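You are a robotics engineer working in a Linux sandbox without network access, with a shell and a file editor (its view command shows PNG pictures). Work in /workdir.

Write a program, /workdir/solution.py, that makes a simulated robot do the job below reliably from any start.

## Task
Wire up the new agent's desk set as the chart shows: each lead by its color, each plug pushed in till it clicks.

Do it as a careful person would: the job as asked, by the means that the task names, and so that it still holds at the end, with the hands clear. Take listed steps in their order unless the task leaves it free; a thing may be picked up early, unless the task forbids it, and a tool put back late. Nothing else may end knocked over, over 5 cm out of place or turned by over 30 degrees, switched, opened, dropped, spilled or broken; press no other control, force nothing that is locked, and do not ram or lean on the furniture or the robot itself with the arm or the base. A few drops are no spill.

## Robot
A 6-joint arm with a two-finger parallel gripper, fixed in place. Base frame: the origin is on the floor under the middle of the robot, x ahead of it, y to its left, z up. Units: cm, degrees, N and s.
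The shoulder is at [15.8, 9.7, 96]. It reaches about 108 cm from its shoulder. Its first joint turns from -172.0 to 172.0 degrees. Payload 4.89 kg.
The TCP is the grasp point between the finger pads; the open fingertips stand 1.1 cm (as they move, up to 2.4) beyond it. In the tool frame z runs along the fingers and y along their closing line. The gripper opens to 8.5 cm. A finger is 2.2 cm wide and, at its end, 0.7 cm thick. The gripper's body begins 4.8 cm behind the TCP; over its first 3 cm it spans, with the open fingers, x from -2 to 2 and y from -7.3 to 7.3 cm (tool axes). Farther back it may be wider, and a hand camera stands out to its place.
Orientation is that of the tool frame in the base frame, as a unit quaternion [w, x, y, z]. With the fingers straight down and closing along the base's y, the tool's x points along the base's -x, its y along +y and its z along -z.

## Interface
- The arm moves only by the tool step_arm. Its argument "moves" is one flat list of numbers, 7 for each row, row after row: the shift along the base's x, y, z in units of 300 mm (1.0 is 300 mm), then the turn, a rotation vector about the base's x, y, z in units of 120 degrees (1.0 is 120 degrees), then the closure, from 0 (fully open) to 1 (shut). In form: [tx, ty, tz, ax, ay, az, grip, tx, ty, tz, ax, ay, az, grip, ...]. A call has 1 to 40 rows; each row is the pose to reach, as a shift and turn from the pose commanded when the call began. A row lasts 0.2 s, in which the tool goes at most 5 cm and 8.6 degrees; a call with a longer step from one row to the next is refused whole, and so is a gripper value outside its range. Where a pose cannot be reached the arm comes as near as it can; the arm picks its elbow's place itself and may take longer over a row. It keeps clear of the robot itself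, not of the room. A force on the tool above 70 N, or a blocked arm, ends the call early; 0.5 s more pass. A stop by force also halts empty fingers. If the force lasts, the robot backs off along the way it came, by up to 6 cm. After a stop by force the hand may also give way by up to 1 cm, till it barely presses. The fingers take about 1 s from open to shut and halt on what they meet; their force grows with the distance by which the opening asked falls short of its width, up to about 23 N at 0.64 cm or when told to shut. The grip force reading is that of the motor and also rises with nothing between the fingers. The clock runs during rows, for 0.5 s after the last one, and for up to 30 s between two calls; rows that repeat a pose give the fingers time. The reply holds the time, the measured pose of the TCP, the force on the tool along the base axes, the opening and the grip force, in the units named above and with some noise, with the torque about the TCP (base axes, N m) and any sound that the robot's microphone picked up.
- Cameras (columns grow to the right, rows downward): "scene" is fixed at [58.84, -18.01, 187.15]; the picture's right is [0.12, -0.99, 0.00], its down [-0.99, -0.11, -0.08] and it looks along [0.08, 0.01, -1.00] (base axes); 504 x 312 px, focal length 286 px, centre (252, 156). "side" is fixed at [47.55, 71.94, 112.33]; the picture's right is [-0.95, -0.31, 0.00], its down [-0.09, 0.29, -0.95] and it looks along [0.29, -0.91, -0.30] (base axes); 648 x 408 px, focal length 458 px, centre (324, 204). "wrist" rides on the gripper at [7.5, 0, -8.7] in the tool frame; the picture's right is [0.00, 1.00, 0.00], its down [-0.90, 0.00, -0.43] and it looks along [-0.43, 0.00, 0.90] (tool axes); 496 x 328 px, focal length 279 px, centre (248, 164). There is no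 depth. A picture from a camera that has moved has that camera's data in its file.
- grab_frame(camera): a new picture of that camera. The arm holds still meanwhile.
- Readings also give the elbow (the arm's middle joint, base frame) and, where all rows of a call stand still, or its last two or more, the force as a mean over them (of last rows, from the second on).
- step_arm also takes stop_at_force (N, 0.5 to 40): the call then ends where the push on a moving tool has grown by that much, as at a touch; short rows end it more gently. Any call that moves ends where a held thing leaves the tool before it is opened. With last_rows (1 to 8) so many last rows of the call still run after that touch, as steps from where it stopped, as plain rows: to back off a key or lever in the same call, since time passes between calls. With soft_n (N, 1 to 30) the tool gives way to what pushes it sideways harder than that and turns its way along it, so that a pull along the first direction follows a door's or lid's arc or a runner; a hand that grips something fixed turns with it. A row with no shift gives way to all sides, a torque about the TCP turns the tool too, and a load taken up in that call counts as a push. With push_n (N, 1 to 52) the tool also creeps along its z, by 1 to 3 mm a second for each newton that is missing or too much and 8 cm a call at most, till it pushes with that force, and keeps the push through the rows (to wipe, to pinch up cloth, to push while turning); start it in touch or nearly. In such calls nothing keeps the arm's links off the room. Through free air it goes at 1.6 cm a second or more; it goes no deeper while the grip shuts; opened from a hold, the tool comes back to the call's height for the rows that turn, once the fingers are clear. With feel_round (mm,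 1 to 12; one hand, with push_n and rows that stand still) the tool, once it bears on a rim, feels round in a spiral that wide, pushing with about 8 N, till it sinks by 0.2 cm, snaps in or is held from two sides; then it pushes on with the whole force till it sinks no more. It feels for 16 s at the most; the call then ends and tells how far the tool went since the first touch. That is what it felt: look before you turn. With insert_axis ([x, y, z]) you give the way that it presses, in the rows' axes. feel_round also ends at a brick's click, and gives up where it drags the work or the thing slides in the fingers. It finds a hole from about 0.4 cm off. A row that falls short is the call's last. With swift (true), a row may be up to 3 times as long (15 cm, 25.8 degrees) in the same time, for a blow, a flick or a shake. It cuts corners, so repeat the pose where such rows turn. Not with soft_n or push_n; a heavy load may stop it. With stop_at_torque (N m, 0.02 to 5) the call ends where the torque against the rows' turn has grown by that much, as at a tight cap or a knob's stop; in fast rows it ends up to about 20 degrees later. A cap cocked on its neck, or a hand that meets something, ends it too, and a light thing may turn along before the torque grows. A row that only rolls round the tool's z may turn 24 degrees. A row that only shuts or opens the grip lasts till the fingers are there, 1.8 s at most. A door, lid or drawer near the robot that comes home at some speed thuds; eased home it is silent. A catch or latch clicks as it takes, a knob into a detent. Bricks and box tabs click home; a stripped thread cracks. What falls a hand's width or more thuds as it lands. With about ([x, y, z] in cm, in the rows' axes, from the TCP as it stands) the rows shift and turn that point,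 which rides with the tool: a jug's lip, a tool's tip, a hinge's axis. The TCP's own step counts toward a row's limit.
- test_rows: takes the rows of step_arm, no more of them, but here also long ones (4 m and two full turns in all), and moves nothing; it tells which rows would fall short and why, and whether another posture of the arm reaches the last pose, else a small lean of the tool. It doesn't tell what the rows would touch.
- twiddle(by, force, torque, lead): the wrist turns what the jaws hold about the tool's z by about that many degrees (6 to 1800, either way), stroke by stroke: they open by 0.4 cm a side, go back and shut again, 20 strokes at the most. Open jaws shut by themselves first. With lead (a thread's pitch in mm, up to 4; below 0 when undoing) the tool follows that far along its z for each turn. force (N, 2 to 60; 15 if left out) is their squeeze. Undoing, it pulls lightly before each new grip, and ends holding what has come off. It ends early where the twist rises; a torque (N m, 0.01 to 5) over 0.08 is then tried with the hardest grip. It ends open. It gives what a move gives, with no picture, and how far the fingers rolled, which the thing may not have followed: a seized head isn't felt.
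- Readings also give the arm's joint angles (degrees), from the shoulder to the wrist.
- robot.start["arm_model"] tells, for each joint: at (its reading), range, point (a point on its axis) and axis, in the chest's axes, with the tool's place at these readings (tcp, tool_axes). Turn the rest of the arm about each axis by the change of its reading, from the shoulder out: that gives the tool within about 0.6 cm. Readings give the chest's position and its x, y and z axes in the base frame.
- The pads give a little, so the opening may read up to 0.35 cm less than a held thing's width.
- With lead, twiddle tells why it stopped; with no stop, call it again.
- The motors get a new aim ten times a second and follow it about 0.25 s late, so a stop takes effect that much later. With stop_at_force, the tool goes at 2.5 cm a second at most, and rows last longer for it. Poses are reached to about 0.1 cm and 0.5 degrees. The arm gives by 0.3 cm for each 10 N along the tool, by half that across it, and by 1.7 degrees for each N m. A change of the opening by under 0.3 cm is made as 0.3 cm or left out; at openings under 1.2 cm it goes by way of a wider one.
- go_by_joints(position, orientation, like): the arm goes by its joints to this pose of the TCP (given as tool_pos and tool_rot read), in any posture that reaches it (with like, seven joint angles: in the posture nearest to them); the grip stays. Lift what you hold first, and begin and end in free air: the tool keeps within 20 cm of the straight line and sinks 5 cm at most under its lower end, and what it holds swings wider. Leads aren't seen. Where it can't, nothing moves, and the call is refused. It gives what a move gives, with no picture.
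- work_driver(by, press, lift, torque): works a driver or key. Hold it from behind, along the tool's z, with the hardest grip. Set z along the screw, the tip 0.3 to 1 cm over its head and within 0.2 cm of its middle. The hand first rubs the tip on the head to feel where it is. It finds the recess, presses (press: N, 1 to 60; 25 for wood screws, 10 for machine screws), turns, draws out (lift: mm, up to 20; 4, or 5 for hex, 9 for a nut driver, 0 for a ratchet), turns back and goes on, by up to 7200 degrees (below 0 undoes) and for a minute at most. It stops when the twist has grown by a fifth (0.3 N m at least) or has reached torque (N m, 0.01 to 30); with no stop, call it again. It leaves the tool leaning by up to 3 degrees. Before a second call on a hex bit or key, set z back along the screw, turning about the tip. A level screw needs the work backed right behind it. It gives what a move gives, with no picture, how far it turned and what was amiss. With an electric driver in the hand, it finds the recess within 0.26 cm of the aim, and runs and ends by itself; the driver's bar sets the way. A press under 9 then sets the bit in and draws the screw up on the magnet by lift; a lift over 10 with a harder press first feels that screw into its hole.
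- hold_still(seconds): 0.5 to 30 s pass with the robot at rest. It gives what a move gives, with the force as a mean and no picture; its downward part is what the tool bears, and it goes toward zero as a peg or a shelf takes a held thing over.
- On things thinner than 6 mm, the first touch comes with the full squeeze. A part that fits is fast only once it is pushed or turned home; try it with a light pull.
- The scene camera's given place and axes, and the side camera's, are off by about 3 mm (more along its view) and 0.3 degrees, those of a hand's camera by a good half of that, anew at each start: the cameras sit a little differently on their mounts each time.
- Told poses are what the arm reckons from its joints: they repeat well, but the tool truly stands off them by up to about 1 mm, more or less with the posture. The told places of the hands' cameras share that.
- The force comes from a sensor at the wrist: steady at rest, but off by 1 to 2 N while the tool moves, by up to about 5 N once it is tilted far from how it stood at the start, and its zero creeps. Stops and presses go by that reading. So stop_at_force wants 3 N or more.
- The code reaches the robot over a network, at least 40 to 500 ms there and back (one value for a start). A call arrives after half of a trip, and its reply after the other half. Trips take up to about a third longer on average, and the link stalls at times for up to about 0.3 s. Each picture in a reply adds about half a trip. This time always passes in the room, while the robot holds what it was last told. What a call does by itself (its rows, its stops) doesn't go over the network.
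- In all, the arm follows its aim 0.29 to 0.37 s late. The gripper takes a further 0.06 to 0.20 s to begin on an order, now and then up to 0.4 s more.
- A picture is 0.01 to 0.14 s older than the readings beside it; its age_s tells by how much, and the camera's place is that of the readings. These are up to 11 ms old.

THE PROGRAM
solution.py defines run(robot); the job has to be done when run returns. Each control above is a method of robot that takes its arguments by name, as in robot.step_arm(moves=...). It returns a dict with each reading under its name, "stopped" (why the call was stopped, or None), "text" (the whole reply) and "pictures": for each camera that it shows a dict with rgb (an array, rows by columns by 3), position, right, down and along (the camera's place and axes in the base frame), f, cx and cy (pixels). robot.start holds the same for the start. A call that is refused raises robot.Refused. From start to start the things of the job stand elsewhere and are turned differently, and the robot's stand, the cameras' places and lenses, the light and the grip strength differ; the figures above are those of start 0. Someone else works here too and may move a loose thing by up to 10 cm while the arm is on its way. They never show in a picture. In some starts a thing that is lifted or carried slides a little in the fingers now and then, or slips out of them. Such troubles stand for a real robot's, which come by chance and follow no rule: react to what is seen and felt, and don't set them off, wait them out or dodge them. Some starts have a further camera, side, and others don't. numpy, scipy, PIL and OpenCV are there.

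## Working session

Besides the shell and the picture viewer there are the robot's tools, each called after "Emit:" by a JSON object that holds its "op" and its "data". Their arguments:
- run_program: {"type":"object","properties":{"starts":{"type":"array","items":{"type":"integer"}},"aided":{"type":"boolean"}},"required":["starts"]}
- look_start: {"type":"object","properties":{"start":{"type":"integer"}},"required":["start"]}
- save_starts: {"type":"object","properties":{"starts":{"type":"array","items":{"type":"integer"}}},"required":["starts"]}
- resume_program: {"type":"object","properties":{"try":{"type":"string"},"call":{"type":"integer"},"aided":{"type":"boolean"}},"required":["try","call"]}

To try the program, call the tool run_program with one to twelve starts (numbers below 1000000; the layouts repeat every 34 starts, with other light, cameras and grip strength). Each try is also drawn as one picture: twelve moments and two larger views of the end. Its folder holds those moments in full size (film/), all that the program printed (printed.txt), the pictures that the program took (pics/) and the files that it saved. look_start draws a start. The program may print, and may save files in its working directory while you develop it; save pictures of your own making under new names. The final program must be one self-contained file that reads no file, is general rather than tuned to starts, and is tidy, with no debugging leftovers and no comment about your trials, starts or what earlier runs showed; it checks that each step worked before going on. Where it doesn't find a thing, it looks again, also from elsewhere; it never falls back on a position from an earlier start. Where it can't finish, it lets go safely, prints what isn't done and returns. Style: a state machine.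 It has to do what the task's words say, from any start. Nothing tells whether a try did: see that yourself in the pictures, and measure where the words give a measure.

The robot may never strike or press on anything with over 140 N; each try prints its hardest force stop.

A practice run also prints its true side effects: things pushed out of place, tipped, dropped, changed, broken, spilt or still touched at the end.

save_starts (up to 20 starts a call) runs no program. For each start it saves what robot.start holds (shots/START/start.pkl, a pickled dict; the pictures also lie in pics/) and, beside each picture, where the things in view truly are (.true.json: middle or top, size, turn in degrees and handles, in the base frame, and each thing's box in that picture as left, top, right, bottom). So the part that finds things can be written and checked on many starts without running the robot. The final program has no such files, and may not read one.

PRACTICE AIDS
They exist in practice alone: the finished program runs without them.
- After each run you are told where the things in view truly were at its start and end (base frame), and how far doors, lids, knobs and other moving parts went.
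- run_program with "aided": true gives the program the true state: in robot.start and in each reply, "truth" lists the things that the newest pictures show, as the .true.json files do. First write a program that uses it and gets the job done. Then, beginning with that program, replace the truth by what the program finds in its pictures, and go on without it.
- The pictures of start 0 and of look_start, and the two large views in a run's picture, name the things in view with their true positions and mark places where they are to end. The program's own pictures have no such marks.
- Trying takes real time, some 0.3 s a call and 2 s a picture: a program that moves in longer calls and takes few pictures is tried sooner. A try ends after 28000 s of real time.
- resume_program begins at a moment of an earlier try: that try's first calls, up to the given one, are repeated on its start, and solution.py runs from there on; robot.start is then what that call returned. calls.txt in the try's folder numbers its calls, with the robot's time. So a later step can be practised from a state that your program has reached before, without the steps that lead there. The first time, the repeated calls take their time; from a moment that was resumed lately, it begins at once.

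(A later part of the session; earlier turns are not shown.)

```bash
cd /workdir && cat src/c_plan.py src/d_arm.py
```

```text
# ---------------------------------------------------------------- planning

PITCHES = (18.0, 25.0, 32.0, 40.0, 48.0)  # the steep ones reach farther; at the last the camera just clears the table
SKIMMING, LOW_GRIP, HIGH_GRIP, CARRYING = 0.08, 0.12, 0.5, 6.0  # heights of the fingertips over the table
BEHIND_LOOPS = -19.5  # a plug that lies farther from the devices is clear of the cords that are plugged in
NEAR_PLUG = 3.0  # a cord that crosses within so much of a plug would be caught on it
HOOK_END, REARMOST = -38.5, -23.5  # how far back a lead's loop, and a plug, may be drawn

Grip = namedtuple("Grip", "pose opening on_cord cost")


def hand_over(frame, height, pitch, ahead=0.0):
    """The pose whose nearly shut fingertips stand at a height over a frame's origin."""
    back = 2.42 * np.sin(np.radians(pitch)) + 0.1 - max(pitch - PITCHES[0], 0.0) / 90.0
    return Pose(*frame.to_base((ahead - back, 0.0, height + fingertip_drop(pitch))), frame.yaw, pitch)


def carried_along(pose, old, new):
    """Where a hand's pose goes when the plug that it holds goes from an old frame to a new one."""
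    position = new.to_base(old.from_base(pose.position))
    return Pose(*position, wrap(pose.yaw + new.yaw - old.yaw), pose.pitch, pose.roll)


def seating_pose(grip_pose, plug, port):
    """The hand's pose at which a plug, taken from the table at grip_pose, sits home in its port."""
    hand = carried_along(grip_pose, plug.frame, Frame((0.0, 0.0, -plug.kind.height / 2 - plug.lift)))
    lever = Rotation.from_euler("y", plug.tilt, degrees=True).apply(hand.position)
    return Pose(*(seated_middle(port) + (0.0, 0.0, 0.05) + lever), hand.yaw, hand.pitch - plug.tilt, hand.roll)


def pose_at_port(port, pitch):
    """The hand's pose at which the fingers cover both sides of a plug that sits home in a port."""
    return hand_over(Frame(seated_middle(port)), -port.kind.height / 2 - 0.35, pitch, -0.15)


def hand_is_clear(pose, opening, plugged):
    """Whether the hand keeps off the devices, their plate, the chart and the plugs that are in."""
    x, y, z = (pose.position + hand_points(opening) @ pose.axes.T).T
    limit = np.select([z < DEVICE_FOOT, z < DEVICE_TOP + 0.5, z < 19.0], [-1.1, -0.25, 0.5], 7.0)
    struck = (x > limit) & (y > PORTS[-1].y - 7.0) & (y < PORTS[0].y + 7.0)
    for port in plugged:
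        struck |= (x > -BODY - RELIEF - 0.5) & (abs(y - port.y) < port.kind.width / 2 + 0.3) & (z < PORT_HEIGHT + 1.0)
    return not struck.any()


def way_down_is_clear(pose, opening, plugged):
    return all(hand_is_clear(pose.moved(up=up), opening, plugged) for up in (0.0, 2.5, 5.0))


def under_fingers(table, image, frame, ahead, inner, outer):
    """How much of the ground that each finger sweeps is taken up."""
    return [table.share_within(image, frame, (ahead - 1.25, ahead + 1.2), (side * inner, side * outer), 0.3)
            for side in (-1.0, 1.0)]


def plugs_in_the_way(plugs, frame, ahead, outer):
    """Whether any of the plugs lies where the fingers come down."""
    for plug in plugs:
        line = plug.along(np.linspace(-BODY / 2 - 0.5, BODY / 2 + plug.kind.tip - 0.3, 9))
        x, y, _ = frame.from_base(np.column_stack([line, np.zeros(len(line))])).T
        if np.any((abs(x - ahead) < 1.1 + plug.kind.width / 2) & (abs(y) < outer + plug.kind.width / 2)):
            return True
    return False


def crossings(plug, table, length):
    """How far behind a plug's middle other cords lie over it, or over so much of its cord."""
    foreign, backs = table.foreign(plug.colour), np.arange(-0.7, 2.4, 0.5)
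    places = [(Frame((*plug.along(-back), 0.0), plug.yaw), plug.kind.height if back < 1.5 else CORD) for back in backs]
    places += [(frame, CORD) for frame in table.cord(plug, length)]
    return [backs[0] + 0.5 * number for number, (frame, height) in enumerate(places)
            if table.share_within(foreign, frame, (-0.25, 0.25), (-0.1, 0.1), height) > 0.3]


def body_grips(plug, table, others, plugged):
    """The ways to take a plug by its body, the best first."""
    beside, half, grips = table.beside(plug), plug.kind.width / 2, []
    foreign, crossed = table.foreign(plug.colour), bool(crossings(plug, table, NEAR_PLUG))
    for ahead in (0.0, -0.35, -0.7, 0.2):
        on_top = table.share_within(foreign, plug.frame, (max(ahead - 1.2, -1.1), min(ahead + 1.2, 1.1)),
                                    (0.2 - half, half - 0.2), plug.kind.height + 0.1)
        for gap in (0.6, 0.35):
            outer = half + gap + 0.85
            if plugs_in_the_way(others, plug.frame, ahead, outer):
                continue
            taken = max(under_fingers(table, beside, plug.frame, ahead, half + 0.1, outer))
            crowded = taken > 0.03
            cost = 0.6 * abs(ahead) + (0.6 - gap) + crowded * (4.6 + 3.0 * taken) + 7.0 * (crossed or on_top > 0.1)
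            for pitch in PITCHES:
                pose = hand_over(plug.frame, HIGH_GRIP if crowded else LOW_GRIP, pitch, ahead)
                if way_down_is_clear(pose, 2 * (half + gap), plugged):
                    grips.append(Grip(pose, 2 * (half + gap), False, cost + (pitch - PITCHES[0]) / 20.0))
    return sorted(grips, key=lambda grip: grip.cost)


def cord_grips(plug, table, others, plugged):
    """The ways to take a plug by its cord, the best first."""
    grips, crossed = [], max(crossings(plug, table, NEAR_PLUG), default=0.0)
    for number, frame in list(enumerate(table.cord(plug, 12.0)))[2:]:
        if frame.origin[0] < TABLE_FRONT + 2.0 or plugs_in_the_way(others, frame, 0.0, 1.5):
            continue
        taken = max(under_fingers(table, table.clutter, frame, 0.0, 0.45, 1.5))
        taken += table.share_within(table.foreign(plug.colour), frame, (-1.2, 1.2), (-0.3, 0.3), 0.3)
        cost = 4.0 + 0.1 * number + 20.0 * taken + 7.0 * (BODY / 2 + RELIEF + 0.5 * number < crossed)
        for pitch in (6.0, 18.0, 32.0):
            pose = hand_over(frame, SKIMMING, pitch)
            if way_down_is_clear(pose, 1.6, plugged):
                grips.append(Grip(pose, 1.6, True, cost + pitch / 30.0))
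    return sorted(grips, key=lambda grip: grip.cost)


def expected_cord(first, second):
    """Points along a cord that joins two plugs."""
    ends = [plug.along(-BODY / 2 - RELIEF) for plug in (first, second)]
    t = np.linspace(0.0, 1.0, 40)[:, None]
    for pull in np.arange(2.0, 26.0):
        near, far = (plug.along(-BODY / 2 - RELIEF - pull) for plug in (first, second))
        curve = (1 - t) ** 3 * ends[0] + 3 * t * (1 - t) ** 2 * near + 3 * t ** 2 * (1 - t) * far + t ** 3 * ends[1]
        if np.linalg.norm(np.diff(curve, axis=0), axis=1).sum() > CORD_LENGTH - 2 * RELIEF:
            break
    return curve


def plug_in(port, colour):
    return Plug(colour, port.kind, *seated_middle(port)[:2], 0.0)


def lies_in_loop(plugs, ports):
    """Whether a loose lead lies where the cord between two ports hangs."""
    loop = expected_cord(*(plug_in(port, None) for port in ports))
    outline = np.vstack([(0.0, ports[0].y), loop, (0.0, ports[1].y)]).astype(np.float32)
    points = [plug.place for plug in plugs] + list(expected_cord(*plugs))
    return any(cv2.pointPolygonTest(outline, (float(x), float(y)), True) > -3.0 for x, y in points)


def trouble_of_pull(plugs, ports):
    """The cost of drawing a lead back: by how far it has to go, and how far from its ports it then lies."""
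    x, y = np.mean([plug.place for plug in plugs], axis=0)
    return 5.0 + 0.1 * x + 0.1 * abs(y - np.mean([port.y for port in ports]))


def next_move(ends, ports):
    """The sighting and port to begin with, so that the lead's two ends never cross, which would twist the cord."""
    if len(ends) == 1:
        return ends[0], min(ports, key=lambda port: abs(port.y - ends[0].plug.y))
    first, second = (end.plug for end in ends)
    way = heading(first.yaw) + heading(second.yaw) + (0.3, 0.0, 0.0)
    left, right = ends if way[0] * (first.y - second.y) > way[1] * (first.x - second.x) else ends[::-1]
    if ports[0].y - right.plug.y > left.plug.y - ports[1].y:
        return left, ports[0]
    return right, ports[1]


def leg_points(plug, table):
    """Points 0.5 cm apart along the first 14 cm of a plug's cord, straight on where it isn't seen."""
    frames = [Frame((*plug.along(-BODY / 2 - RELIEF), 0.0), plug.yaw)] + table.cord(plug, 14.0)
    unseen = [frames[-1].to_base((-0.5 * k, 0.0, 0.0)) for k in range(1, 30 - len(frames))]
    return np.array([frame.origin for frame in frames] + unseen)


def hook_path(ends):
    """Frames from within a loose lead's loop to behind it; none if the fingers would catch another cord there."""
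    legs = [leg_points(*end) for end in ends]
    middle, gaps = np.mean(legs, axis=0), np.linalg.norm(legs[0] - legs[1], axis=1)
    ahead = middle[0] - middle[-1]
    yaw = float(np.clip(np.degrees(np.arctan2(ahead[1], ahead[0])), -45.0, 45.0))
    frames = [Frame(point, yaw) for point in middle]
    frames += [Frame((x, middle[-1][1], 0.0)) for x in np.arange(HOOK_END, middle[-1][0] - 1.0, 1.5)[::-1]]

    def taken(images, frame):
        return max(table.share_within(image, frame, (-1.6, 1.6), (-1.2, 1.2), height)
                   for (_, table), image in zip(ends, images) for height in (0.3, 1.5))

    foreign, clutter = [table.foreign(plug.colour) for plug, table in ends], [table.clutter for _, table in ends]
    first = max([number + 1 for number, frame in enumerate(frames) if taken(foreign, frame) > 0.02], default=0)
    entries = [(20.0 * taken(clutter, frames[number]) + max(3.6 - gaps[number], 0.0) + 0.02 * abs(number - 20), number)
               for number in range(first, 27)]
    cost, entry = min(entries, default=(np.inf, 0))
    return frames[entry:len(middle):3] + frames[len(middle):] if cost < 1.5 else []


def clear_spot(near, colour, table, port, others, plugged):
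    """A frame on the table where a plug can be laid down and taken again by its body."""
    taken, spots = table.foreign(colour), []
    for x in np.arange(-6.0, -21.5, -1.0):
        for y in np.arange(-14.0, 14.1, 1.0) + near.y:
            spot = Frame((x, y, 0.0))
            pose = hand_over(spot, LOW_GRIP, PITCHES[0])
            if plugs_in_the_way(others, spot, 0.0, 3.0) or not way_down_is_clear(pose, 3.0, plugged):
                continue
            unseen = 1.0 - table.share_within(table.shown, spot, (-3.0, 3.0), (-2.6, 2.6), 0.3)
            cost = 60.0 * table.share_within(taken, spot, (-3.0, 3.0), (-2.6, 2.6), 0.3) + 5.0 * unseen
            spots.append((cost + 0.08 * np.hypot(x - near.x, y - near.y) + 0.04 * np.hypot(x + 7.0, y - port.y), x, y))
    return Frame((*min(spots)[1:], 0.0)) if spots else Frame((-12.0, near.y, 0.0))


# ---------------------------------------------------------------- the arm

Sound = namedtuple("Sound", "word y")


class Arm:
    """The robot's arm and wrist camera, worked in a given frame."""

    def __init__(self, robot):
        self.robot, self.frame, self.reading = robot, Frame(), robot.start
        self.mount, self.opening, self.sounds = np.zeros(3), FULL_OPENING, []

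    @property
    def pose(self):
        w, x, y, z = self.reading["tool_rot"]
        axes = self.frame.axes.T @ Rotation.from_quat([x, y, z, w]).as_matrix()
        return Pose.of(self.frame.from_base(self.reading["tool_pos"]), axes)

    @property
    def width(self):
        return float(self.reading["grip_width"])

    @property
    def force(self):
        return np.array(self.reading.get("mean force", self.reading["force"]), float) @ self.frame.axes

    def rows(self, start, poses):
        rows = []
        for pose in poses:
            shift = self.frame.axes @ (pose.position - start.position)
            twist = self.frame.axes @ Rotation.from_matrix(pose.axes @ start.axes.T).as_rotvec(degrees=True)
            rows += [*(shift / 30.0), *(twist / 120.0), 1.0 - self.opening / FULL_OPENING]
        return [float(value) for value in rows]

    def note(self, reply):
        """Keep what the microphone picked up, with the place along the desk at which the hand was."""
        self.sounds += [Sound(word, self.pose.y) for word in str(reply.get("heard") or "").replace(",", " ").split()]
        return reply

    def call(self, rows, **options):
        """One call of step_arm; tells whether it ran to its end."""
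        self.reading = self.note(self.robot.step_arm(moves=rows, **options))
        return not self.reading["stopped"]

    def rest(self):
        """Stand still for a moment, for a steady reading of the force."""
        self.call(self.rows(self.pose, [self.pose] * 2))

    def move(self, *path, step=4.0, hold=1, opening=None, **options):
        """Go through the poses in rows of at most the given step; tells whether the last was reached."""
        self.opening = self.opening if opening is None else opening
        poses, last = [], self.pose
        for goal in path:
            change = np.subtract(goal, last)
            count = int(max(np.linalg.norm(change[:3]) / step, np.linalg.norm(change[3:]) / 7.0)) + 1
            poses += [Pose(*(np.add(last, change * k / count))) for k in range(1, count + 1)]
            last = goal
        while poses:
            part, poses = poses[:22], poses[22:]
            if not self.call(self.rows(self.pose, part + part[-1:] * (0 if poses else hold)), **options):
                return False
        return True

    def set_opening(self, opening):
        self.opening, pose = opening, self.pose
        self.call(self.rows(pose, [pose] * 4))

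    def reaches(self, pose):
        return "would fall short" not in self.robot.test_rows(moves=self.rows(self.pose, [pose]))

    def picture(self):
        return self.note(self.robot.grab_frame(camera="wrist"))["pictures"]["wrist"]

    def view(self):
        return View(self.picture(), self.mount, self.frame)
```

```bash
cd /workdir && cat src/a_model.py
```

```text
"""Wire up the desk set as its chart shows, with the wrist camera, the force sensor and the microphone.

Units are cm, degrees and N. The "desk frame" has its origin on the table under the outlet's port,
x into the devices, y to the left along the row of ports and z up.
"""
from collections import namedtuple

import cv2
import numpy as np
from scipy import ndimage, optimize
from scipy.spatial.transform import Rotation

# ---------------------------------------------------------------- the shapes of the things

Kind = namedtuple("Kind", "width height tip hole")
AUDIO = Kind(1.1, 1.1, 1.5, (0.5, 0.5))
NETWORK = Kind(1.5, 1.3, 1.4, (1.3, 0.95))
USB = Kind(1.7, 1.0, 1.0, (1.3, 0.55))
BODY, RELIEF, CORD, CORD_LENGTH = 2.6, 1.0, 0.4, 33.0

Port = namedtuple("Port", "name y kind")
PORTS = [Port("recorder AUDIO", 42.0, AUDIO), Port("headset amp REC", 34.2, AUDIO),
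         Port("headset amp PHONE", 28.8, AUDIO), Port("phone AMP", 21.0, AUDIO),
         Port("phone NET", 15.0, NETWORK), Port("phone PC", 9.0, NETWORK),
         Port("outlet DATA", 0.0, NETWORK), Port("computer LAN", -8.5, NETWORK),
         Port("computer USB 1", -14.5, USB), Port("computer USB 2", -20.5, USB),
         Port("light USB", -28.3, USB), Port("reader USB", -36.7, USB)]
PORT_HEIGHT, BEZEL, SEATED_GAP = 3.3, 0.32, 0.2

Device = namedtuple("Device", "y width shade title_width")
DEVICES = [Device(42.0, 7.8, 0.38, 6.6), Device(31.5, 11.0, 0.17, 7.7), Device(15.0, 19.6, 0.17, 4.3),
           Device(0.0, 8.0, 0.85, 4.9), Device(-14.5, 18.4, 0.17, 7.0), Device(-28.3, 6.6, 0.17, 3.7),
           Device(-36.7, 7.8, 0.8, 5.2)]
DEVICE_FOOT, DEVICE_TOP = 0.7, 7.6
TABLE_FRONT, TABLE_RIGHT, TABLE_LEFT = -32.0, -55.0, 59.0

HUES = {"red": 4.0, "orange": 27.0, "yellow": 52.0, "green": 132.0, "blue": 213.0, "purple": 275.0}

CAMERA_AT = np.array([7.5, 0.0, -8.83])
CAMERA_AXES = np.array([[0.0, 1.0, 0.0], [-0.9027, 0.0, -0.4302], [-0.4302, 0.0, 0.9027]])
FULL_OPENING = 8.5
PAD_EDGES = [((1.30, -2.2), (1.22, 0.2)), ((0.6, 0.99), (-0.6, 1.05)), ((-1.18, 0.5), (-1.18, -0.9))]


def turn(yaw):
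    return Rotation.from_euler("z", yaw, degrees=True).as_matrix()


def heading(yaw):
    return turn(yaw)[:, 0]


def wrap(angle):
    return (angle + 180.0) % 360.0 - 180.0


class Pose(namedtuple("Pose", "x y z yaw pitch roll", defaults=[0.0, 0.0, 0.0])):
    """A pose of the hand: fingers down and leaning forward by pitch, the camera behind them."""
    DOWN = np.diag([-1.0, 1.0, -1.0])

    @classmethod
    def of(cls, position, axes):
        yaw, roll, lean = Rotation.from_matrix(axes @ cls.DOWN).as_euler("ZXY", degrees=True)
        return cls(*position, yaw, -lean, roll)

    @property
    def position(self):
        return np.array(self[:3], float)

    @property
    def axes(self):
        return Rotation.from_euler("ZXY", [self.yaw, self.roll, -self.pitch], degrees=True).as_matrix() @ self.DOWN

    def moved(self, ahead=0.0, left=0.0, up=0.0):
        return Pose(*(self.position + turn(self.yaw) @ (ahead, left, up)), *self[3:])


class Frame:
    """An upright frame within the robot's base frame."""

    def __init__(self, origin=(0.0, 0.0, 0.0), yaw=0.0):
        self.origin, self.yaw, self.axes = np.array(origin, float), yaw, turn(yaw)

    def to_base(self, points):
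        return np.asarray(points, float) @ self.axes.T + self.origin

    def from_base(self, points):
        return (np.asarray(points, float) - self.origin) @ self.axes


class View:
    """A wrist picture whose camera is placed in a given frame."""

    def __init__(self, picture, mount=(0.0, 0.0, 0.0), frame=None):
        frame = frame or Frame()
        axes = np.array([picture["right"], picture["down"], picture["along"]], float)
        self.position = frame.from_base(np.array(picture["position"], float) + np.asarray(mount) @ axes)
        self.axes = axes @ frame.axes
        self.rgb = np.asarray(picture["rgb"], np.uint8)
        self.grey = self.rgb.astype(np.float32).mean(axis=2)
        self.focal = float(picture["f"])
        self.centre = np.array([picture["cx"], picture["cy"]], float) - 0.5
        self.mount = np.asarray(mount, float)

    def pixel(self, in_camera):
        return self.centre + self.focal * in_camera[..., :2] / np.maximum(in_camera[..., 2:], 0.5)

    def project(self, points):
        return self.pixel((np.asarray(points, float) - self.position) @ self.axes.T)

    def project_tool(self, points):
        return self.pixel((np.asarray(points, float) - CAMERA_AT) @ CAMERA_AXES.T - self.mount)

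    def rays(self, pixels):
        flat = (np.asarray(pixels, float) - self.centre) / self.focal
        return flat @ self.axes[:2] + self.axes[2]

    def sample(self, image, points, outside=0.0):
        """The image's values at a grid of points."""
        at = self.project(points).astype(np.float32)
        return cv2.remap(image, at[..., 0], at[..., 1], cv2.INTER_LINEAR,
                         borderMode=cv2.BORDER_CONSTANT, borderValue=(outside,) * 4)


def values_at(image, pixels):
    return ndimage.map_coordinates(image, [pixels[..., 1], pixels[..., 0]], order=1, mode="nearest")


def peak(scores):
    """The highest score, with its row and column to a fraction of a cell."""
    row, column = np.unravel_index(np.argmax(scores), scores.shape)

    def fraction(line, i):
        if not 0 < i < len(line) - 1:
            return float(i)
        bend = line[i - 1] - 2.0 * line[i] + line[i + 1]
        return i + (0.5 * (line[i - 1] - line[i + 1]) / bend if bend < 0 else 0.0)

    return float(scores[row, column]), fraction(scores[:, column], row), fraction(scores[row], column)


# ---------------------------------------------------------------- the camera's mount and the desk set

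def measure_mount(views):
    """How far the camera sits off its told place (camera axes), from the outlines of the open pads."""
    image = np.mean([np.log(view.rgb[..., 0] + 20.0) for view in views], axis=0)
    image = cv2.GaussianBlur(image, (0, 0), 0.8)
    view, points, outward = views[0], [], []
    for side in (-1.0, 1.0):
        y = side * FULL_OPENING / 2
        middle = view.project_tool([0.0, y, -0.5])
        for (x0, z0), (x1, z1) in PAD_EDGES:
            edge = np.linspace([x0, y, z0], [x1, y, z1], 14)
            first, last = view.project_tool(edge[[0, -1]])
            normal = np.array([last[1] - first[1], first[0] - last[0]]) / np.linalg.norm(last - first)
            points.append((edge - CAMERA_AT) @ CAMERA_AXES.T)
            outward.append(np.tile(normal * np.sign(normal @ (first - middle)), (len(edge), 1)))
    points, outward = np.concatenate(points), np.concatenate(outward)

    def contrast(offsets):
        at = view.pixel(points - np.asarray(offsets)[..., None, :])
        step = values_at(image, at + outward) - values_at(image, at - outward)
        return np.tanh(1.5 * step).mean(axis=-1)

    span = np.arange(-0.6, 0.61, 0.05)
    grid = np.stack(np.meshgrid(span, span, span), axis=-1).reshape(-1, 3)
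    start = grid[np.argmax(contrast(grid))]
    simplex = start + 0.03 * np.vstack([np.zeros(3), np.eye(3)])
    return optimize.minimize(lambda offset: -contrast(offset), start, method="Nelder-Mead",
                             options={"initial_simplex": simplex, "xatol": 2e-3}).x


def front_shades(y, z):
    """The expected brightness of the devices' fronts at the given places."""
    shades = np.full(np.broadcast(y, z).shape, 0.5, np.float32)
    for device in DEVICES:
        across = abs(y - device.y)
        shades[(across < device.width / 2 + 0.7) & (z > DEVICE_FOOT)] = device.shade
        shades[(across < device.title_width / 2) & (abs(z - 6.55) < 0.42)] = 0.5 * device.shade + 0.27
    for port in PORTS:
        across, up = abs(y - port.y), abs(z - PORT_HEIGHT)
        label = (across < 1.3) & (abs(z - 4.9) < 0.42)
        shades[label] = 0.5 * shades[label] + 0.27
        if port.kind is AUDIO:
            beyond = np.hypot(across, up) - port.kind.hole[0] / 2
        else:
            beyond = np.maximum(across - port.kind.hole[0] / 2, up - port.kind.hole[1] / 2)
        shades[beyond < BEZEL] = 0.62
        shades[beyond < 0] = 0.12
    return shades


def front_pattern(ys, zs, blur):
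    """front_shades on a grid, without jagged edges and blurred by so many cells."""
    cell = abs(ys[1] - ys[0])
    shifts = cell * np.array([-0.375, -0.125, 0.125, 0.375])
    shades = np.mean([front_shades(ys[None] + dy, zs[:, None] + dz) for dy in shifts for dz in shifts], axis=0)
    return cv2.GaussianBlur(shades, (0, 0), blur)


def upright_grid(ys, zs, x=0.0):
    y, z = np.meshgrid(ys, zs)
    return np.stack([np.full_like(y, x), y, z], axis=-1)


def find_desk_set(view):
    """Where the row of devices stands in a wide view: how well it fits, and its frame."""
    grey = np.log(cv2.GaussianBlur(view.grey, (0, 0), 0.7) + 15.0)
    left, top = 45.5, 7.4

    def detail(image, cell):
        known, size = np.isfinite(image), (int(3.0 / cell) | 1,) * 2
        image = np.where(known, image - image[known].mean(), 0.0) if known.any() else np.zeros_like(image)
        around = cv2.blur(image, size) / np.maximum(cv2.blur(known.astype(np.float32), size), 0.01)
        return (image - 0.85 * around) * known

    def search(cell, yaws, distances, ys, zs):
        pattern = front_pattern(np.arange(left, -40.5, -cell), np.arange(top, -1.0, -cell), 0.25 / cell)
        pattern = detail(np.log(pattern + 0.06), cell)
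        best = (-1.0, None, None)
        for yaw in yaws:
            plane = Frame(view.position, yaw).to_base(upright_grid(ys, zs))
            for distance in distances:
                seen = detail(view.sample(grey, plane + distance * heading(yaw), np.nan), cell)
                seen[::2, ::2] += 0.01
                scores = cv2.matchTemplate(seen, pattern, cv2.TM_CCOEFF_NORMED)
                score, row, column = peak(scores)
                if score > best[0]:
                    place = np.array([distance, ys[0] - cell * column - left, zs[0] - cell * row - top])
                    best = (score, place, yaw)
        return best

    ahead = np.degrees(np.arctan2(view.axes[2, 1], view.axes[2, 0]))
    _, place, yaw = search(0.4, ahead + np.arange(-30.0, 31.0, 2.0), np.arange(26.0, 72.0, 1.0),
                           np.arange(80.0, -80.0, -0.4), np.arange(-20.0, -60.0, -0.4))
    for yaw_step, step in ((1.0, 0.5), (0.3, 0.15)):
        score, place, yaw = search(0.2, yaw + yaw_step * np.arange(-3, 4), place[0] + step * np.arange(-5, 6),
                                   np.arange(place[1] + 50.0, place[1] - 45.0, -0.2),
                                   np.arange(place[2] + 11.0, place[2] - 5.0, -0.2))
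    return score, Frame(Frame(view.position, yaw).to_base(place), yaw)


def spot_port(view, port, reach):
    """The pixel of a port's middle in a view placed in the desk frame, or None where it isn't clear."""
    cell, half = 0.05, (1.5, 1.1)
    ys = port.y + np.arange(half[0] + reach, -half[0] - reach - 1e-6, -cell)
    zs = PORT_HEIGHT + np.arange(half[1] + reach, -half[1] - reach - 1e-6, -cell)
    seen = view.sample(view.grey, upright_grid(ys, zs), np.nan)
    if np.isnan(seen).any():
        return None
    margin = int(round(reach / cell))
    pattern = front_pattern(ys[margin:-margin], zs[margin:-margin], 1.6)
    score, row, column = peak(cv2.matchTemplate(seen, pattern, cv2.TM_CCOEFF_NORMED))
    if score < 0.8:
        return None
    return view.project([0.0, port.y - cell * (column - margin), PORT_HEIGHT - cell * (row - margin)])


def port_aside(view, port):
    """How far a port stands to the left of its place, seen over the plug that is held before it; 0 if unclear."""
    cell, margin = 0.03, 12
    across, up = (round((size / 2 + 0.2) / cell) + margin for size in port.kind.hole)
    ys, zs = port.y - cell * np.arange(-across, across + 1), PORT_HEIGHT + cell * np.arange(up, -margin - 2, -1)
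    pattern = front_pattern(ys, zs, 2.0)[margin:-margin, margin:-margin]
    seen = view.sample(view.grey, upright_grid(ys, zs))
    score, _, column = peak(cv2.matchTemplate(seen, pattern, cv2.TM_CCOEFF_NORMED))
    return -cell * (column - margin) if score > 0.7 else 0.0


def refine_desk_set(pictures, mount, desk):
    """Fit the desk frame to the ports in near views: the frame, the ports that agree and their error."""
    for reach in (1.2, 0.4):
        sightings = []
        for picture in pictures:
            in_desk, in_base = View(picture, mount, desk), View(picture, mount)
            spots = [(port, spot_port(in_desk, port, reach)) for port in PORTS]
            sightings += [(in_base, port, pixel) for port, pixel in spots if pixel is not None]
        if len(sightings) < 8:
            return desk, set(), np.inf

        def misses(x):
            frame = Frame(x[:3], x[3])
            return np.concatenate([view.project(frame.to_base([0.0, port.y, PORT_HEIGHT])) - pixel
                                   for view, port, pixel in sightings])

        fit = optimize.least_squares(misses, np.append(desk.origin, desk.yaw), loss="soft_l1", f_scale=0.7)
        desk = Frame(fit.x[:3], fit.x[3])
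    errors = np.linalg.norm(fit.fun.reshape(-1, 2), axis=1)
    agree = {port for (_, port, _), error in zip(sightings, errors) if error < 2.5}
    return desk, agree, float(np.median(errors))
```

```bash
cd /workdir && cat src/b_see.py
```

```text
# ---------------------------------------------------------------- colours and the chart

FAINT = {"red": 0.30, "orange": 0.33, "yellow": 0.35, "green": 0.21, "blue": 0.24, "purple": 0.20}


def tints(rgb, white):
    """Each pixel's hue, strength of colour and channels, measured against the colour of a neutral ground."""
    level = cv2.GaussianBlur(rgb.astype(np.float32), (0, 0), 0.6)
    level *= 1.0 + 0.15 * np.clip((level - 244.0) / 10.0, 0.0, 1.0)  # allows for overexposure
    ratio = (level + 4.0) / (white + 4.0)
    red, green, blue = np.moveaxis(ratio / ratio.max(axis=2, keepdims=True), 2, 0)
    a, b = red - (green + blue) / 2, 0.866 * (green - blue)
    return np.degrees(np.arctan2(b, a)), np.hypot(a, b), ratio


def exceeds(values, limit):
    """A soft test: 0 well below the limit, 1 well above it."""
    return np.clip(0.5 + 1.7 * (values / limit - 1.0), 0.0, 1.0).astype(np.float32)


def colour_shares(rgb, white):
    """For each lead colour, how surely each pixel has it (0 to 1)."""
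    hue, strength, ratio = tints(rgb, white)
    gaps = {colour: abs(wrap(hue - centre)) for colour, centre in HUES.items()}
    nearest = np.minimum(np.min(list(gaps.values()), axis=0), 45.0)
    return {colour: exceeds(strength, FAINT[colour]) * (gap <= nearest) * (ratio.min(axis=2) < 0.95)
            * exceeds(ratio.max(axis=2), 0.5 if colour in ("orange", "yellow") else 0.1)
            for colour, gap in gaps.items()}


def shaded_share(rgb, white, colour):
    """How surely each pixel has a colour, in deep shade too; a like colour may be taken for it."""
    hue, strength, _ = tints(rgb, white)
    strongly, within = (1.4, 28.0) if HUES[colour] < 90.0 else (1.1, 42.0)
    return exceeds(strength, strongly * FAINT[colour]) * (abs(wrap(hue - HUES[colour])) < within)


def read_chart(view):
    """The chart's colour for each port from left to right, or None if this view doesn't show all of it."""
    rgb = view.rgb[::-1, ::-1]
    on_set = view.project(upright_grid(np.array([46.0, -41.0]), np.array([DEVICE_TOP])))
    light = cv2.GaussianBlur(rgb[..., 2], (0, 0), 1.0)
    light[int(np.clip(len(rgb) - on_set[..., 1].max(), 0, len(rgb))):] = 0
    paper = (light > 0.6 * np.percentile(light, 97)).astype(np.uint8)
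    closed = cv2.morphologyEx(paper, cv2.MORPH_CLOSE, np.ones((5, 5)))
    count, parts, sizes, _ = cv2.connectedComponentsWithStats(closed)
    if count < 2:
        return None
    sheet = parts == 1 + np.argmax(sizes[1:, cv2.CC_STAT_AREA])
    white = np.median(rgb[sheet & (paper > 0)], axis=0).astype(np.float32)
    sheet = cv2.erode(ndimage.binary_fill_holes(sheet).astype(np.uint8), np.ones((5, 5))) > 0
    ends = []
    for colour, share in colour_shares(rgb, white).items():
        inked = cv2.morphologyEx(((share > 0.5) & sheet).astype(np.uint8), cv2.MORPH_OPEN, np.ones((5, 3)))
        _, parts, sizes, _ = cv2.connectedComponentsWithStats(inked)
        signs = []
        for part in 1 + np.argsort(-sizes[1:, cv2.CC_STAT_AREA])[:2]:
            rows, columns = np.nonzero(parts == part)
            signs.append((columns[rows < rows.min() + 5].mean(), rows.min(), colour))
        if len(signs) < 2:
            return None
        ends += signs
    ends.sort()
    columns, rows, wiring = zip(*ends)
    in_a_row = np.ptp(rows - np.polyval(np.polyfit(columns, rows, 1), columns)) < 0.05 * np.ptp(columns)
    kinds_match = all(len({port.kind for port, own in zip(PORTS, wiring) if own == colour}) == 1 for colour in HUES)
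    return list(wiring) if in_a_row and kinds_match else None


# ---------------------------------------------------------------- the hand's shape

def fingertip_reach(opening):
    """How far the fingertips stand beyond the TCP."""
    return np.sqrt(5.7 ** 2 - (opening / 2 - 0.4) ** 2) - 3.25


def fingertip_drop(pitch):
    """How far the nearly shut fingertips reach below the TCP."""
    return 2.42 * np.cos(np.radians(pitch)) + 1.1 * np.sin(np.radians(pitch))


def finger_slices(opening):
    """A finger with its links in the tool frame: for each z, the half depth in x and the inner and outer y."""
    half, tip = opening / 2, fingertip_reach(opening)
    return [(tip, 1.15, half, half + 0.75), (tip - 1.2, 1.15, half, half + 1.1), (tip - 3.0, 1.4, half, half + 2.1),
            (tip - 4.5, 2.0, half, half + 3.0), (-5.5, 2.0, 0.5, 6.3 + 0.12 * opening), (-8.0, 2.0, 0.0, 7.0)]


def hand_points(opening):
    """Points on the outside of the gripper, the camera and the wrist, in the tool frame."""
    slices = np.array(finger_slices(opening))
    slices = np.concatenate([np.linspace(a, b, 4) for a, b in zip(slices, slices[1:])])
    points = [(sx * depth, sy * outer, z) for z, depth, _, outer in slices for sx in (-1, 1) for sy in (-1, 0, 1)]
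    points += [(4.2 * np.cos(a), 4.2 * np.sin(a), z) for a in np.arange(12) * np.pi / 6 for z in (-8.0, -12.0, -17.0)]
    points += [(x, y, z) for x in (6.0, 10.0) for y in (-1.8, 1.8) for z in (-7.5, -12.0)]
    points += [(-5.0, y, z) for y in (-2.0, 2.0) for z in (-7.0, -11.0)]
    return np.array(points)


def hidden_by_fingers(view, opening):
    hidden = np.zeros(view.grey.shape, np.uint8)
    slices = finger_slices(opening)[:-1]
    for side in (-1.0, 1.0):
        for pair in zip(slices, slices[1:]):
            corners = [(x, side * y, z) for z, depth, *ys in pair for x in (-depth, depth) for y in ys]
            cv2.fillConvexPoly(hidden, cv2.convexHull(np.round(view.project_tool(corners)).astype(np.int32)), 1)
    return cv2.dilate(hidden, np.ones((5, 5))) > 0


# ---------------------------------------------------------------- the leads on the table

class Plug(namedtuple("Plug", "colour kind x y yaw fit lift tilt", defaults=[0.0, 0.0, 0.0])):
    """A plug on the table: its middle, the way it points, how well its outline fits and how its cord holds it up."""

    @property
    def frame(self):
        return Frame((self.x, self.y, 0.0), self.yaw)

    @property
    def place(self):
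        return np.array([self.x, self.y])

    def along(self, distance):
        return self.place + np.multiply.outer(distance, heading(self.yaw)[:2])

    def parts(self):
        return [self.frame.to_base(part + (0.0, 0.0, self.kind.height / 2)) for part in plug_parts(self.kind)]


def box_corners(back, front, width, height):
    return np.array([(x, y * width / 2, z * height / 2) for x in (back, front) for y in (-1, 1) for z in (-1, 1)])


def plug_parts(kind):
    """The corners of a plug's body, strain relief and tip about the body's middle, x toward the tip."""
    ring = np.array([(0.0, np.cos(a), np.sin(a)) for a in np.arange(8) * np.pi / 4])
    relief = np.concatenate([0.4 * ring - (BODY / 2, 0, 0), 0.27 * ring - (BODY / 2 + RELIEF, 0, 0)])
    body = np.concatenate([box_corners(-BODY / 2, BODY / 2, kind.width - 0.16, kind.height - 0.16),
                           box_corners(0.08 - BODY / 2, BODY / 2 - 0.08, kind.width - 0.04, kind.height - 0.04)])
    return body, relief, box_corners(BODY / 2, BODY / 2 + kind.tip, *kind.hole)


def seated_middle(port):
    return np.array([-BODY / 2 - SEATED_GAP, port.y, PORT_HEIGHT])


class Patch:
    """A part of a picture in which outlines are drawn at three times its resolution."""
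    ZOOM = 3

    def __init__(self, view, middle, radius):
        self.view, self.scale = view, view.focal / max((middle - view.position) @ view.axes[2], 5.0)
        self.corner = np.round(view.project(middle) - radius * self.scale)
        self.size = int(2 * radius * self.scale) * self.ZOOM

    def cut(self, image):
        steps = np.arange(self.size, dtype=np.float32) / self.ZOOM
        columns, rows = np.meshgrid(steps + np.float32(self.corner[0]), steps + np.float32(self.corner[1]))
        return cv2.remap(image.astype(np.float32), columns, rows, cv2.INTER_LINEAR)

    def fill(self, *solids):
        drawn = np.zeros((self.size, self.size), np.uint8)
        for corners in solids:
            pixels = np.round((self.view.project(corners) - self.corner) * self.ZOOM * 16).astype(np.int32)
            cv2.fillConvexPoly(drawn, cv2.convexHull(pixels), 1, shift=4)
        return drawn


def mean_over(image, mask):
    return float((image * mask).sum() / max(mask.sum(), 1))


def climb(score, start, steps):
    """Maximise a score from a start, with first steps of the given sizes."""
    simplex = np.asarray(start, float) + np.vstack([np.zeros(len(steps)), np.diag(steps)])
    return optimize.minimize(lambda x: -score(x), start, method="Nelder-Mead",
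                             options={"initial_simplex": simplex, "xatol": 0.01, "fatol": 1.0, "maxfev": 120}).x


def flat_grid(xs, ys, height):
    x, y = np.meshgrid(xs, ys, indexing="ij")
    return np.stack([x, y, np.full_like(x, height)], axis=-1)


CELL = 0.2
MAP_X, MAP_Y = np.arange(TABLE_FRONT - 2.0, 0.0, CELL), np.arange(TABLE_RIGHT, TABLE_LEFT, CELL)


class TableView:
    """The colours on the table in one view that is placed in the desk frame."""

    def __init__(self, view, opening, plugged):
        self.view = view
        rows, columns = np.indices(view.grey.shape)
        rays = view.rays(np.stack([columns, rows], axis=-1))
        distance = view.position[2] / np.maximum(-rays[..., 2], 0.05)
        x, y = (view.position[axis] + distance * rays[..., axis] for axis in (0, 1))
        clear = ~hidden_by_fingers(view, opening) & (x > TABLE_FRONT) & (y > TABLE_RIGHT) & (y < TABLE_LEFT)
        table = clear & (x < -0.8)
        self.white = np.median(view.rgb[table | ~table.any()], axis=0).astype(np.float32)
        size = int(min(5.0 * view.focal / view.position[2], 121)) | 1
        ground = np.where(table[..., None], view.rgb, self.white).astype(np.uint8)
        ground = cv2.medianBlur(cv2.copyMakeBorder(ground, *[size] * 4, cv2.BORDER_REFLECT), size)
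        shares = colour_shares(view.rgb, ground[size:-size, size:-size].astype(np.float32))
        self.shown = (clear & (x < 0.3)).astype(np.float32)
        self.loose = self.shown * self.outside(
            box_corners(-BODY / 2 - RELIEF, BODY / 2, port.kind.width + 0.3, port.kind.height + 0.3)
            + seated_middle(port) for port in plugged)
        coloured = exceeds(tints(view.rgb, self.white)[1], 0.2)
        self.shares = {colour: np.minimum(share, coloured) * self.loose for colour, share in shares.items()}
        self.anything = np.max(list(self.shares.values()), axis=0)
        self.clutter = (self.anything > 0.7).astype(np.float32)

    def outside(self, solids):
        mask = np.ones(self.view.grey.shape, np.float32)
        for corners in solids:
            cv2.fillConvexPoly(mask, cv2.convexHull(np.round(self.view.project(corners)).astype(np.int32)), 0.0)
        return mask

    def guesses(self, colour, kind, count):
        """Rough poses at which the colour has the shape of a plug with its cord."""
        share = self.view.sample(self.shares[colour], flat_grid(MAP_X, MAP_Y, 0.7 * kind.height))
        rows, columns = np.nonzero(cv2.blur(share, (5, 5)) > 0.5)
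        if not len(rows):
            return []
        top, left = max(rows.min() - 25, 0), max(columns.min() - 25, 0)
        share = share[top:rows.max() + 25, left:columns.max() + 25]
        x, y = np.meshgrid(np.arange(-22, 23) * CELL, np.arange(-22, 23) * CELL, indexing="ij")
        yaws, scores = np.arange(-180.0, 180.0, 10.0), []
        for yaw in yaws:
            cos, sin, _ = heading(yaw)
            ahead, aside = x * cos + y * sin, abs(y * cos - x * sin)
            body = (abs(ahead) < BODY / 2) & (aside < kind.width / 2)
            cord = (ahead < -BODY / 2) & (ahead > -BODY / 2 - 2.6) & (aside < 0.25)
            margin = (ahead < BODY / 2 + 1.0) & (ahead > -BODY / 2 - 1.2) & (aside < kind.width / 2 + 0.8)
            margin &= np.where(ahead < -BODY / 2 - 0.3, aside > 0.5, aside > kind.width / 2 + 0.2)
            beyond = (abs(ahead - BODY / 2 - kind.tip - 0.7) < 0.5) & (aside < 0.5)
            kernel = sum(weight * part / part.sum() for weight, part in
                         ((1.0, body), (0.3, cord), (-0.7, margin), (-0.3, beyond)))
            scores.append(cv2.filter2D(share, -1, kernel.astype(np.float32), borderType=cv2.BORDER_CONSTANT))
        best, best_yaw, found = np.max(scores, axis=0), np.argmax(scores, axis=0), []
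        for _ in range(count):
            row, column = np.unravel_index(np.argmax(best), best.shape)
            if best[row, column] < 0.55:
                break
            found.append(Plug(colour, kind, MAP_X[top + row], MAP_Y[left + column], yaws[best_yaw[row, column]]))
            cv2.circle(best, (int(column), int(row)), int(1.2 / CELL), 0.0, -1)
        return found

    def fit(self, guess):
        """The pose near a guess at which the plug's outline best covers its colour."""
        patch = Patch(self.view, np.array([guess.x, guess.y, guess.kind.height / 2]), 4.0)
        own, shown = patch.cut(self.shares[guess.colour]), patch.cut(self.loose)
        other = patch.cut(self.anything) - own
        evidence = own - (shown - own - other)

        def posed(pose):
            return guess._replace(x=pose[0], y=pose[1], yaw=wrap(20.0 * pose[2]))

        def score(pose):
            body, relief, tip = posed(pose).parts()
            solid = patch.fill(body, relief)
            mirrored = own * (patch.fill(tip) > solid)  # a metal tip takes on the body's colour
            return float((evidence * solid).sum() + 0.7 * mirrored.sum())

        pose = climb(score, (guess.x, guess.y, guess.yaw / 20.0), (0.3, 0.3, 0.3))
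        plug = posed(climb(score, pose, (-0.1, -0.1, -0.15)))
        body, relief, tip = (patch.fill(part) for part in plug.parts())
        gap = cv2.distanceTransform(1 - (body | relief | tip), cv2.DIST_L2, 3) / (patch.scale * Patch.ZOOM)
        covered = own + 0.5 * other
        fit = 0.75 * mean_over(covered, body) + 0.25 * mean_over(covered, relief > body)
        fit -= mean_over(own, (gap > 0.15) & (gap < 0.6)) + 0.1 * mean_over(own, tip > body)
        return plug._replace(fit=fit - 0.25 * (1.0 - len(self.cord(plug, 3.0)) / 6.0))

    def plugs(self, colour, kind):
        fitted = [self.fit(guess) for guess in self.guesses(colour, kind, 4)]
        fitted += [self.fit(plug._replace(yaw=plug.yaw + 180.0)) for plug in fitted if 0.15 < plug.fit < 0.75]
        return distinct(plug for plug in fitted if plug.fit > 0.4)

    def beside(self, plug):
        """The picture of all that is coloured, but for this plug."""
        return self.clutter * cv2.erode(self.outside(plug.parts()), np.ones((3, 3)))

    def alike(self, colour):
        """The picture of a colour and of those that a thin cord of it may be taken for."""
        return np.max([share for other, share in self.shares.items() if abs(HUES[other] - HUES[colour]) < 30.0], axis=0)

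    def foreign(self, colour):
        """The picture of all that surely has another colour than this."""
        return self.clutter * (self.alike(colour) < 0.3)

    def cords_meet(self, plugs, other):
        """Whether the cord between two plugs lies across a cord of another colour."""
        def stretches(share):
            _, parts, sizes, _ = cv2.connectedComponentsWithStats((share > 0.6).astype(np.uint8))
            return ((sizes[:, cv2.CC_STAT_AREA] > 100)[parts] & (parts > 0)).astype(np.uint8)

        own = self.shares[plugs[0].colour] * self.outside(part for plug in plugs for part in plug.parts())
        return np.count_nonzero(cv2.dilate(stretches(own), np.ones((9, 9))) & stretches(self.shares[other])) > 8

    def share_within(self, image, frame, xs, ys, height):
        """The mean of an image over a level rectangle in a frame."""
        grid = flat_grid(np.linspace(*xs, 14), np.linspace(*ys, 10), height)
        return float(self.view.sample(image, frame.to_base(grid)).mean())

    def cord(self, plug, length):
        """Frames along a plug's cord, as far as it can be followed, each heading toward the plug."""
        place, yaw, frames, lost = np.append(plug.along(-BODY / 2 - RELIEF), CORD), plug.yaw, [], 0
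        bends, own = np.arange(-30.0, 31.0, 5.0), np.maximum(self.shares[plug.colour], 0.8 * self.alike(plug.colour))
        while len(frames) * 0.5 < length and lost < 4:
            ways = np.array([heading(yaw + bend) for bend in bends])
            ahead = place - ways[:, None] * np.linspace(0.3, 1.6, 8)[:, None]
            across = np.cross(ways, (0.0, 0.0, 0.1))[:, None]
            scores = sum(self.view.sample(own, ahead + side * across).mean(axis=1) / 3 for side in (-1, 0, 1))
            scores -= abs(bends) / 300.0
            lost = lost + 1 if scores.max() < 0.25 else 0
            yaw += bends[np.argmax(scores)]
            place = place - 0.5 * heading(yaw)
            frames.append(Frame((place[0], place[1], 0.0), wrap(yaw)))
        return frames[:len(frames) - lost]


def distinct(plugs):
    """The best fitting of any plugs that would share a place."""
    kept = []
    for plug in sorted(plugs, key=lambda plug: -plug.fit):
        if all(overlap(plug, other) < 0.2 for other in kept):
            kept.append(plug)
    return kept


def overlap(plug, other):
    """The share of a plug's length that lies within another plug."""
    ahead, aside, _ = other.frame.from_base(plug.frame.to_base(np.outer(np.linspace(-2.3, 2.3, 12), (1, 0, 0)))).T
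    return np.mean((abs(ahead) < BODY / 2 + 1.0) & (abs(aside) < 0.7 * other.kind.width))


def triangulate(behind, aside):
    """A plug with its true place and tilt, from how it seems to lie flat in a view from behind and one from aside."""
    middles = [np.append(plug.place, plug.kind.height / 2) for plug, _ in (behind, aside)]
    ray, other_ray = behind.table.view.position - middles[0], aside.table.view.position - middles[1]
    plug, normal = behind.plug, np.cross(other_ray, heading(aside.plug.yaw))
    axis = np.cross(np.cross(ray, heading(plug.yaw)), normal)
    dx, dy, lift = ray * (normal @ (middles[1] - middles[0])) / (normal @ ray)
    tilt = np.degrees(np.arctan(axis[2] / (axis @ heading(plug.yaw))))
    return plug._replace(x=plug.x + dx, y=plug.y + dy, lift=lift, tilt=tilt)


def rear_offset(view, colour, white, kind, middle, yaw=0.0):
    """How far a level plug's rear stands ahead and to the left of where it is expected, and how well it fits."""
    frame = Frame(middle, yaw)
    patch = Patch(view, frame.origin, 3.5)
    own, (body, relief, _) = patch.cut(shaded_share(view.rgb, white, colour)), plug_parts(kind)
    window = patch.fill(frame.to_base(box_corners(-BODY / 2 - RELIEF, -0.6, kind.width + 0.6, kind.height)))
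    parts = body, relief, box_corners(-5.0, 0.0, CORD, 0.0)

    def error(offset):
        return mean_over(abs(own - patch.fill(*(frame.to_base(part + (*offset, 0.0)) for part in parts))), window)

    ahead = left = 0.0
    for _ in range(2):
        left = min(np.arange(-0.8, 0.81, 0.04), key=lambda left: error((ahead, left)))
        ahead = min(np.arange(-1.2, 1.21, 0.04), key=lambda ahead: error((ahead, left)))
    sight = frame.from_base(view.position)
    trust = min(sight[2] / np.hypot(*sight[:2]) / 0.55, 1.0)  # a shallow view tells little about the distance
    return float(trust * ahead), float(left), 1.0 - error((ahead, left))
```

```bash
cd /workdir && cat ir.py dbg.py mk.sh ed.py; ls; ls tries 2>/dev/null | tail -20
```

```text
"""irregular events of runs: ir.py 009 [starts]"""
import sys,glob,re
runs=[f'runs/{sys.argv[1]}_start{s}' for s in sys.argv[2:]] or sorted(glob.glob(f'runs/{sys.argv[1]}_*'),key=lambda r:int(r.split('start')[1]))
for r in runs:
    L=[l.strip() for l in open(r+'/printed.txt') if l.strip()]; out=[]; last=''; fh=0; k=''; sv=0
    for l in L:
        m=re.match(r'(\d+) #(\d+) (\w+) \[.*?\] ?(.*)',l)
        if m:
            n,x=m[3],m[4]
            if n=='inspect':
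                last='#%s %s'%(m[2],x.split(' -> ')[0]); c=re.search(r'cost ([\d.]+)',x)
                if 'NOT' in x: out.append(last)
                elif 'cord=True' in x: out.append(last+' CORD')
                elif float(c[1])>1.4: out.append(last+' c'+c[1])
            if n=='survey' and int(m[2])-int(k or 0)>3: sv+=1
            if n=='grasp' and 'FAILED' in x: out.append(last+' GRASPFAIL '+x[:17])
            if n=='carry': fh=0
            if n=='find_hole' and fh>0: out.append('#%s rim x%d'%(m[2],fh))
            if n in('recover','regrip','unthread') or n=='lay_down' and prev!='draw_out': out.append('#%s t%s %s after %s'%(m[2],m[1],n.upper(),prev))
            prev=n; k=m[2]
        elif l.startswith('call'):
            if re.search('pop|thud|crack',l): out.append('#%s %s'%(k,l.split()[-1].upper()))
            if ' 13.0 stopped' in l: fh+=1
            if ' 7.0 stopped' in l or 'None stopped' in l: out.append('#%s stop %s'%(k,re.sub(r'stopped in row \d+: ','',l[5:])[:75]))
        elif l.startswith('rear') and prev=='grasp' and abs(float(l.split()[2]))>0.27: out.append('#%s %s'%(k,l))
        elif l.startswith(('Not done','Traceback')): out.append(l[:60])
    print(r.split('start')[1],L[-1].split('{')[0][8:],'long surveys',sv,'|',' | '.join(out))


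# ================= development hooks
import pickle as _pk, time as _tm, traceback as _tb
_LOG=[]; _N=[0]; _RESUME=None
def _f(p): return '('+' '.join('%.2f'%v for v in p)+')'
def _p(p): return '%s(%.1f %.1f %.0f f%.2f)'%(p.colour[:3],p.x,p.y,p.yaw,p.fit)
_call=Arm.call
def _c(self,rows,**o):
    r=_call(self,rows,**o)
    if self.reading['stopped'] or self.reading.get('heard') or _N[0] in('unthread','find_hole','press_home','regrip'):
        print('      call',_f(self.pose[:3]),'F',_f(self.force),'w',self.width,o.get('stop_at_force'),(self.reading['stopped'] or '')[:70],self.reading.get('heard') or '')
    return r
Arm.call=_c
_so=Arm.set_opening
def _s(self,o):
    z=self.pose.z-fingertip_drop(self.pose.pitch); _so(self,o)
    if o==0 or _N[0]=='grasp': print('      fingers %.1f at z %.2f -> z %.2f w %.2f F %s'%(o,z,self.pose.z-fingertip_drop(self.pose.pitch),self.width,_f(self.force)))
Arm.set_opening=_s
_pic=Arm.picture
def _pi(self):
    p=_pic(self); _LOG.append(dict(tag=_N[0],pic=p,mount=self.mount,frame=(self.frame.origin,self.frame.yaw),width=self.width,pose=tuple(self.pose),t=self.reading['time_s'],plugged=[q.name for q in _J[0].plugged],plug=_J[0].plug and tuple(_J[0].plug[2:6])+(_J[0].plug.colour,))); return p
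Arm.picture=_pi
_ao=rear_offset
def rear_offset(view,colour,white,kind,middle,yaw=0.):
    r=_ao(view,colour,white,kind,middle,yaw); print('      rear y=%.1f %.2f %.2f fit %.2f'%(middle[1],*r)); return r
_tr=triangulate
def triangulate(*s):
    r=_tr(*s); print('      TILT %.1f lift %.2f (%.2f %.2f)'%(r.tilt,r.lift,r.x,r.y),[_p(p) for p,_ in s],_TRUTH[0]); return r
_TRUTH=[None]
_nt=Arm.note
def _n(self,reply):
    if 'truth' in reply and _J[0].plug and reply.get('pictures'):
        t=[(np.round(self.frame.from_base(t['centre']),2).tolist(),t['tilt']-90) for t in reply['truth'] if t['name'].endswith('plug')]
        _TRUTH[0]=min(t,key=lambda t:np.hypot(*(t[0][:2]-_J[0].plug.place)),default=None)
    return _nt(self,reply)
Arm.note=_n
_J=[None]
def _run(self):
    _J[0]=self; state=self.locate_set; seq=[]
    if _RESUME:
        self.arm.frame=Frame(*_RESUME['frame']); self.arm.mount=np.array(_RESUME['mount']); self.plugged={p:0 for p in PORTS if p.name in _RESUME['plugged']}
        self.colours=dict(zip(PORTS,'red red green green blue yellow blue yellow purple orange purple orange'.split())); self.pitches={p:self.least_pitch(p) for p in PORTS}; state=self.survey
    try:
        while state:
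            n=state.__name__; _N[0]=n; t=_tm.process_time(); state=state(); a=self.arm
            x=''
            if n=='sight_ports': x=_f(a.frame.origin)+' %.2f mount '%a.frame.yaw+_f(a.mount)+str([int(p) for p in self.pitches.values()][-4:])
            if n=='survey': x=' '.join(_p(p) for p,_ in self.loose)
            if n=='choose' and self.plug: x='%s -> %s then %s'%(_p(self.plug),self.port.name,state.__name__)
            if n=='make_room': x=' '.join(_p(p) for p,_ in self.lead)+' end '+_f(a.pose[:2])+' '+state.__name__
            if n=='measure_tilt' or n=='inspect' and state.__name__!='survey': continue
            if n=='plan_grip': n='inspect'
            if n=='inspect' and state.__name__!='grasp': x=_p(self.plug)+' NOT TAKEN'
            elif n=='inspect': x='%s -> %s grip %s cord=%s open %.1f cost %.1f'%(_p(self.plug),self.port.name,_f(self.grip.pose[:5]),self.grip.on_cord,self.grip.opening,self.grip.cost)
            if n=='grasp': x='tipz %.2f w %.2f %s'%(self.grip.pose.z-fingertip_drop(self.grip.pose.pitch),a.width,'FAILED' if state.__name__=='survey' else '')
            if n=='carry': x='seat '+_f(self.seat[:5])+' w %.2f'%a.width
            print('%.0f #%d %s [%.1fs] %s'%(a.reading['time_s'],len(_LOG),n,_tm.process_time()-t,x),flush=True); seq.append(n)
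    except Exception: print(_tb.format_exc())
    finally:
        _pk.dump(_LOG,open('log.pkl','wb'))
        print(' '*2400+'\nSUMMARY t=%.0f plugged %d'%(self.arm.reading['time_s'],len(self.plugged)),{k:seq.count(k) for k in('make_room','inspect','grasp','draw_out','unthread','carry','find_hole','regrip','lay_down','recover') if k in seq},[s.word for s in self.arm.sounds if s.word!='snap'])
Wiring.run=_run
#!/bin/bash
cd /workdir; cat src/[a-z]_*.py > sol.py
if [ "$1" = dev ]; then cat sol.py dbg.py > solution.py; fi
if [ "$1" = final ]; then cp sol.py solution.py; fi
def sub(f,a,b):
    s=open(f).read(); assert s.count(a)==1,(f,a,s.count(a)); open(f,'w').write(s.replace(a,b))
def between(f,a,b,new):
    s=open(f).read(); i=s.index(a); j=s.index(b,i) if b else len(s); open(f,'w').write(s[:i]+new+s[j:])
A,B,C,D,J=['src/%s.py'%n for n in('a_model','b_see','c_plan','d_arm','e_job')]
base.py
carry.pkl
carry_old.pkl
cl.py
colstat.py
dbg.py
ed.py
endv.py
final_016.py
geo.py
good_009.py
ir.py
lg.sh
mk.sh
mont.py
orv.py
ov.py
pics
pm.py
pp.py
prof.pkl
prof_020.pkl
prof_old.pkl
pv.py
pw.py
r2.py
r3.py
r4.py
raw.sh
reach.py
rs.py
runs
shots
sol.py
solution.py
src
src_008
src_009
src_010
src_013
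src_015
src_018
src_026
src_027
start0
t1.py
t10.py
t11.py
t12.py
t13.py
t14.py
t15.py
t16.py
t17.py
t2.py
t3.py
t4.py
t5.py
t6.py
t7.py
t8.py
t9.py
up.py
v
```

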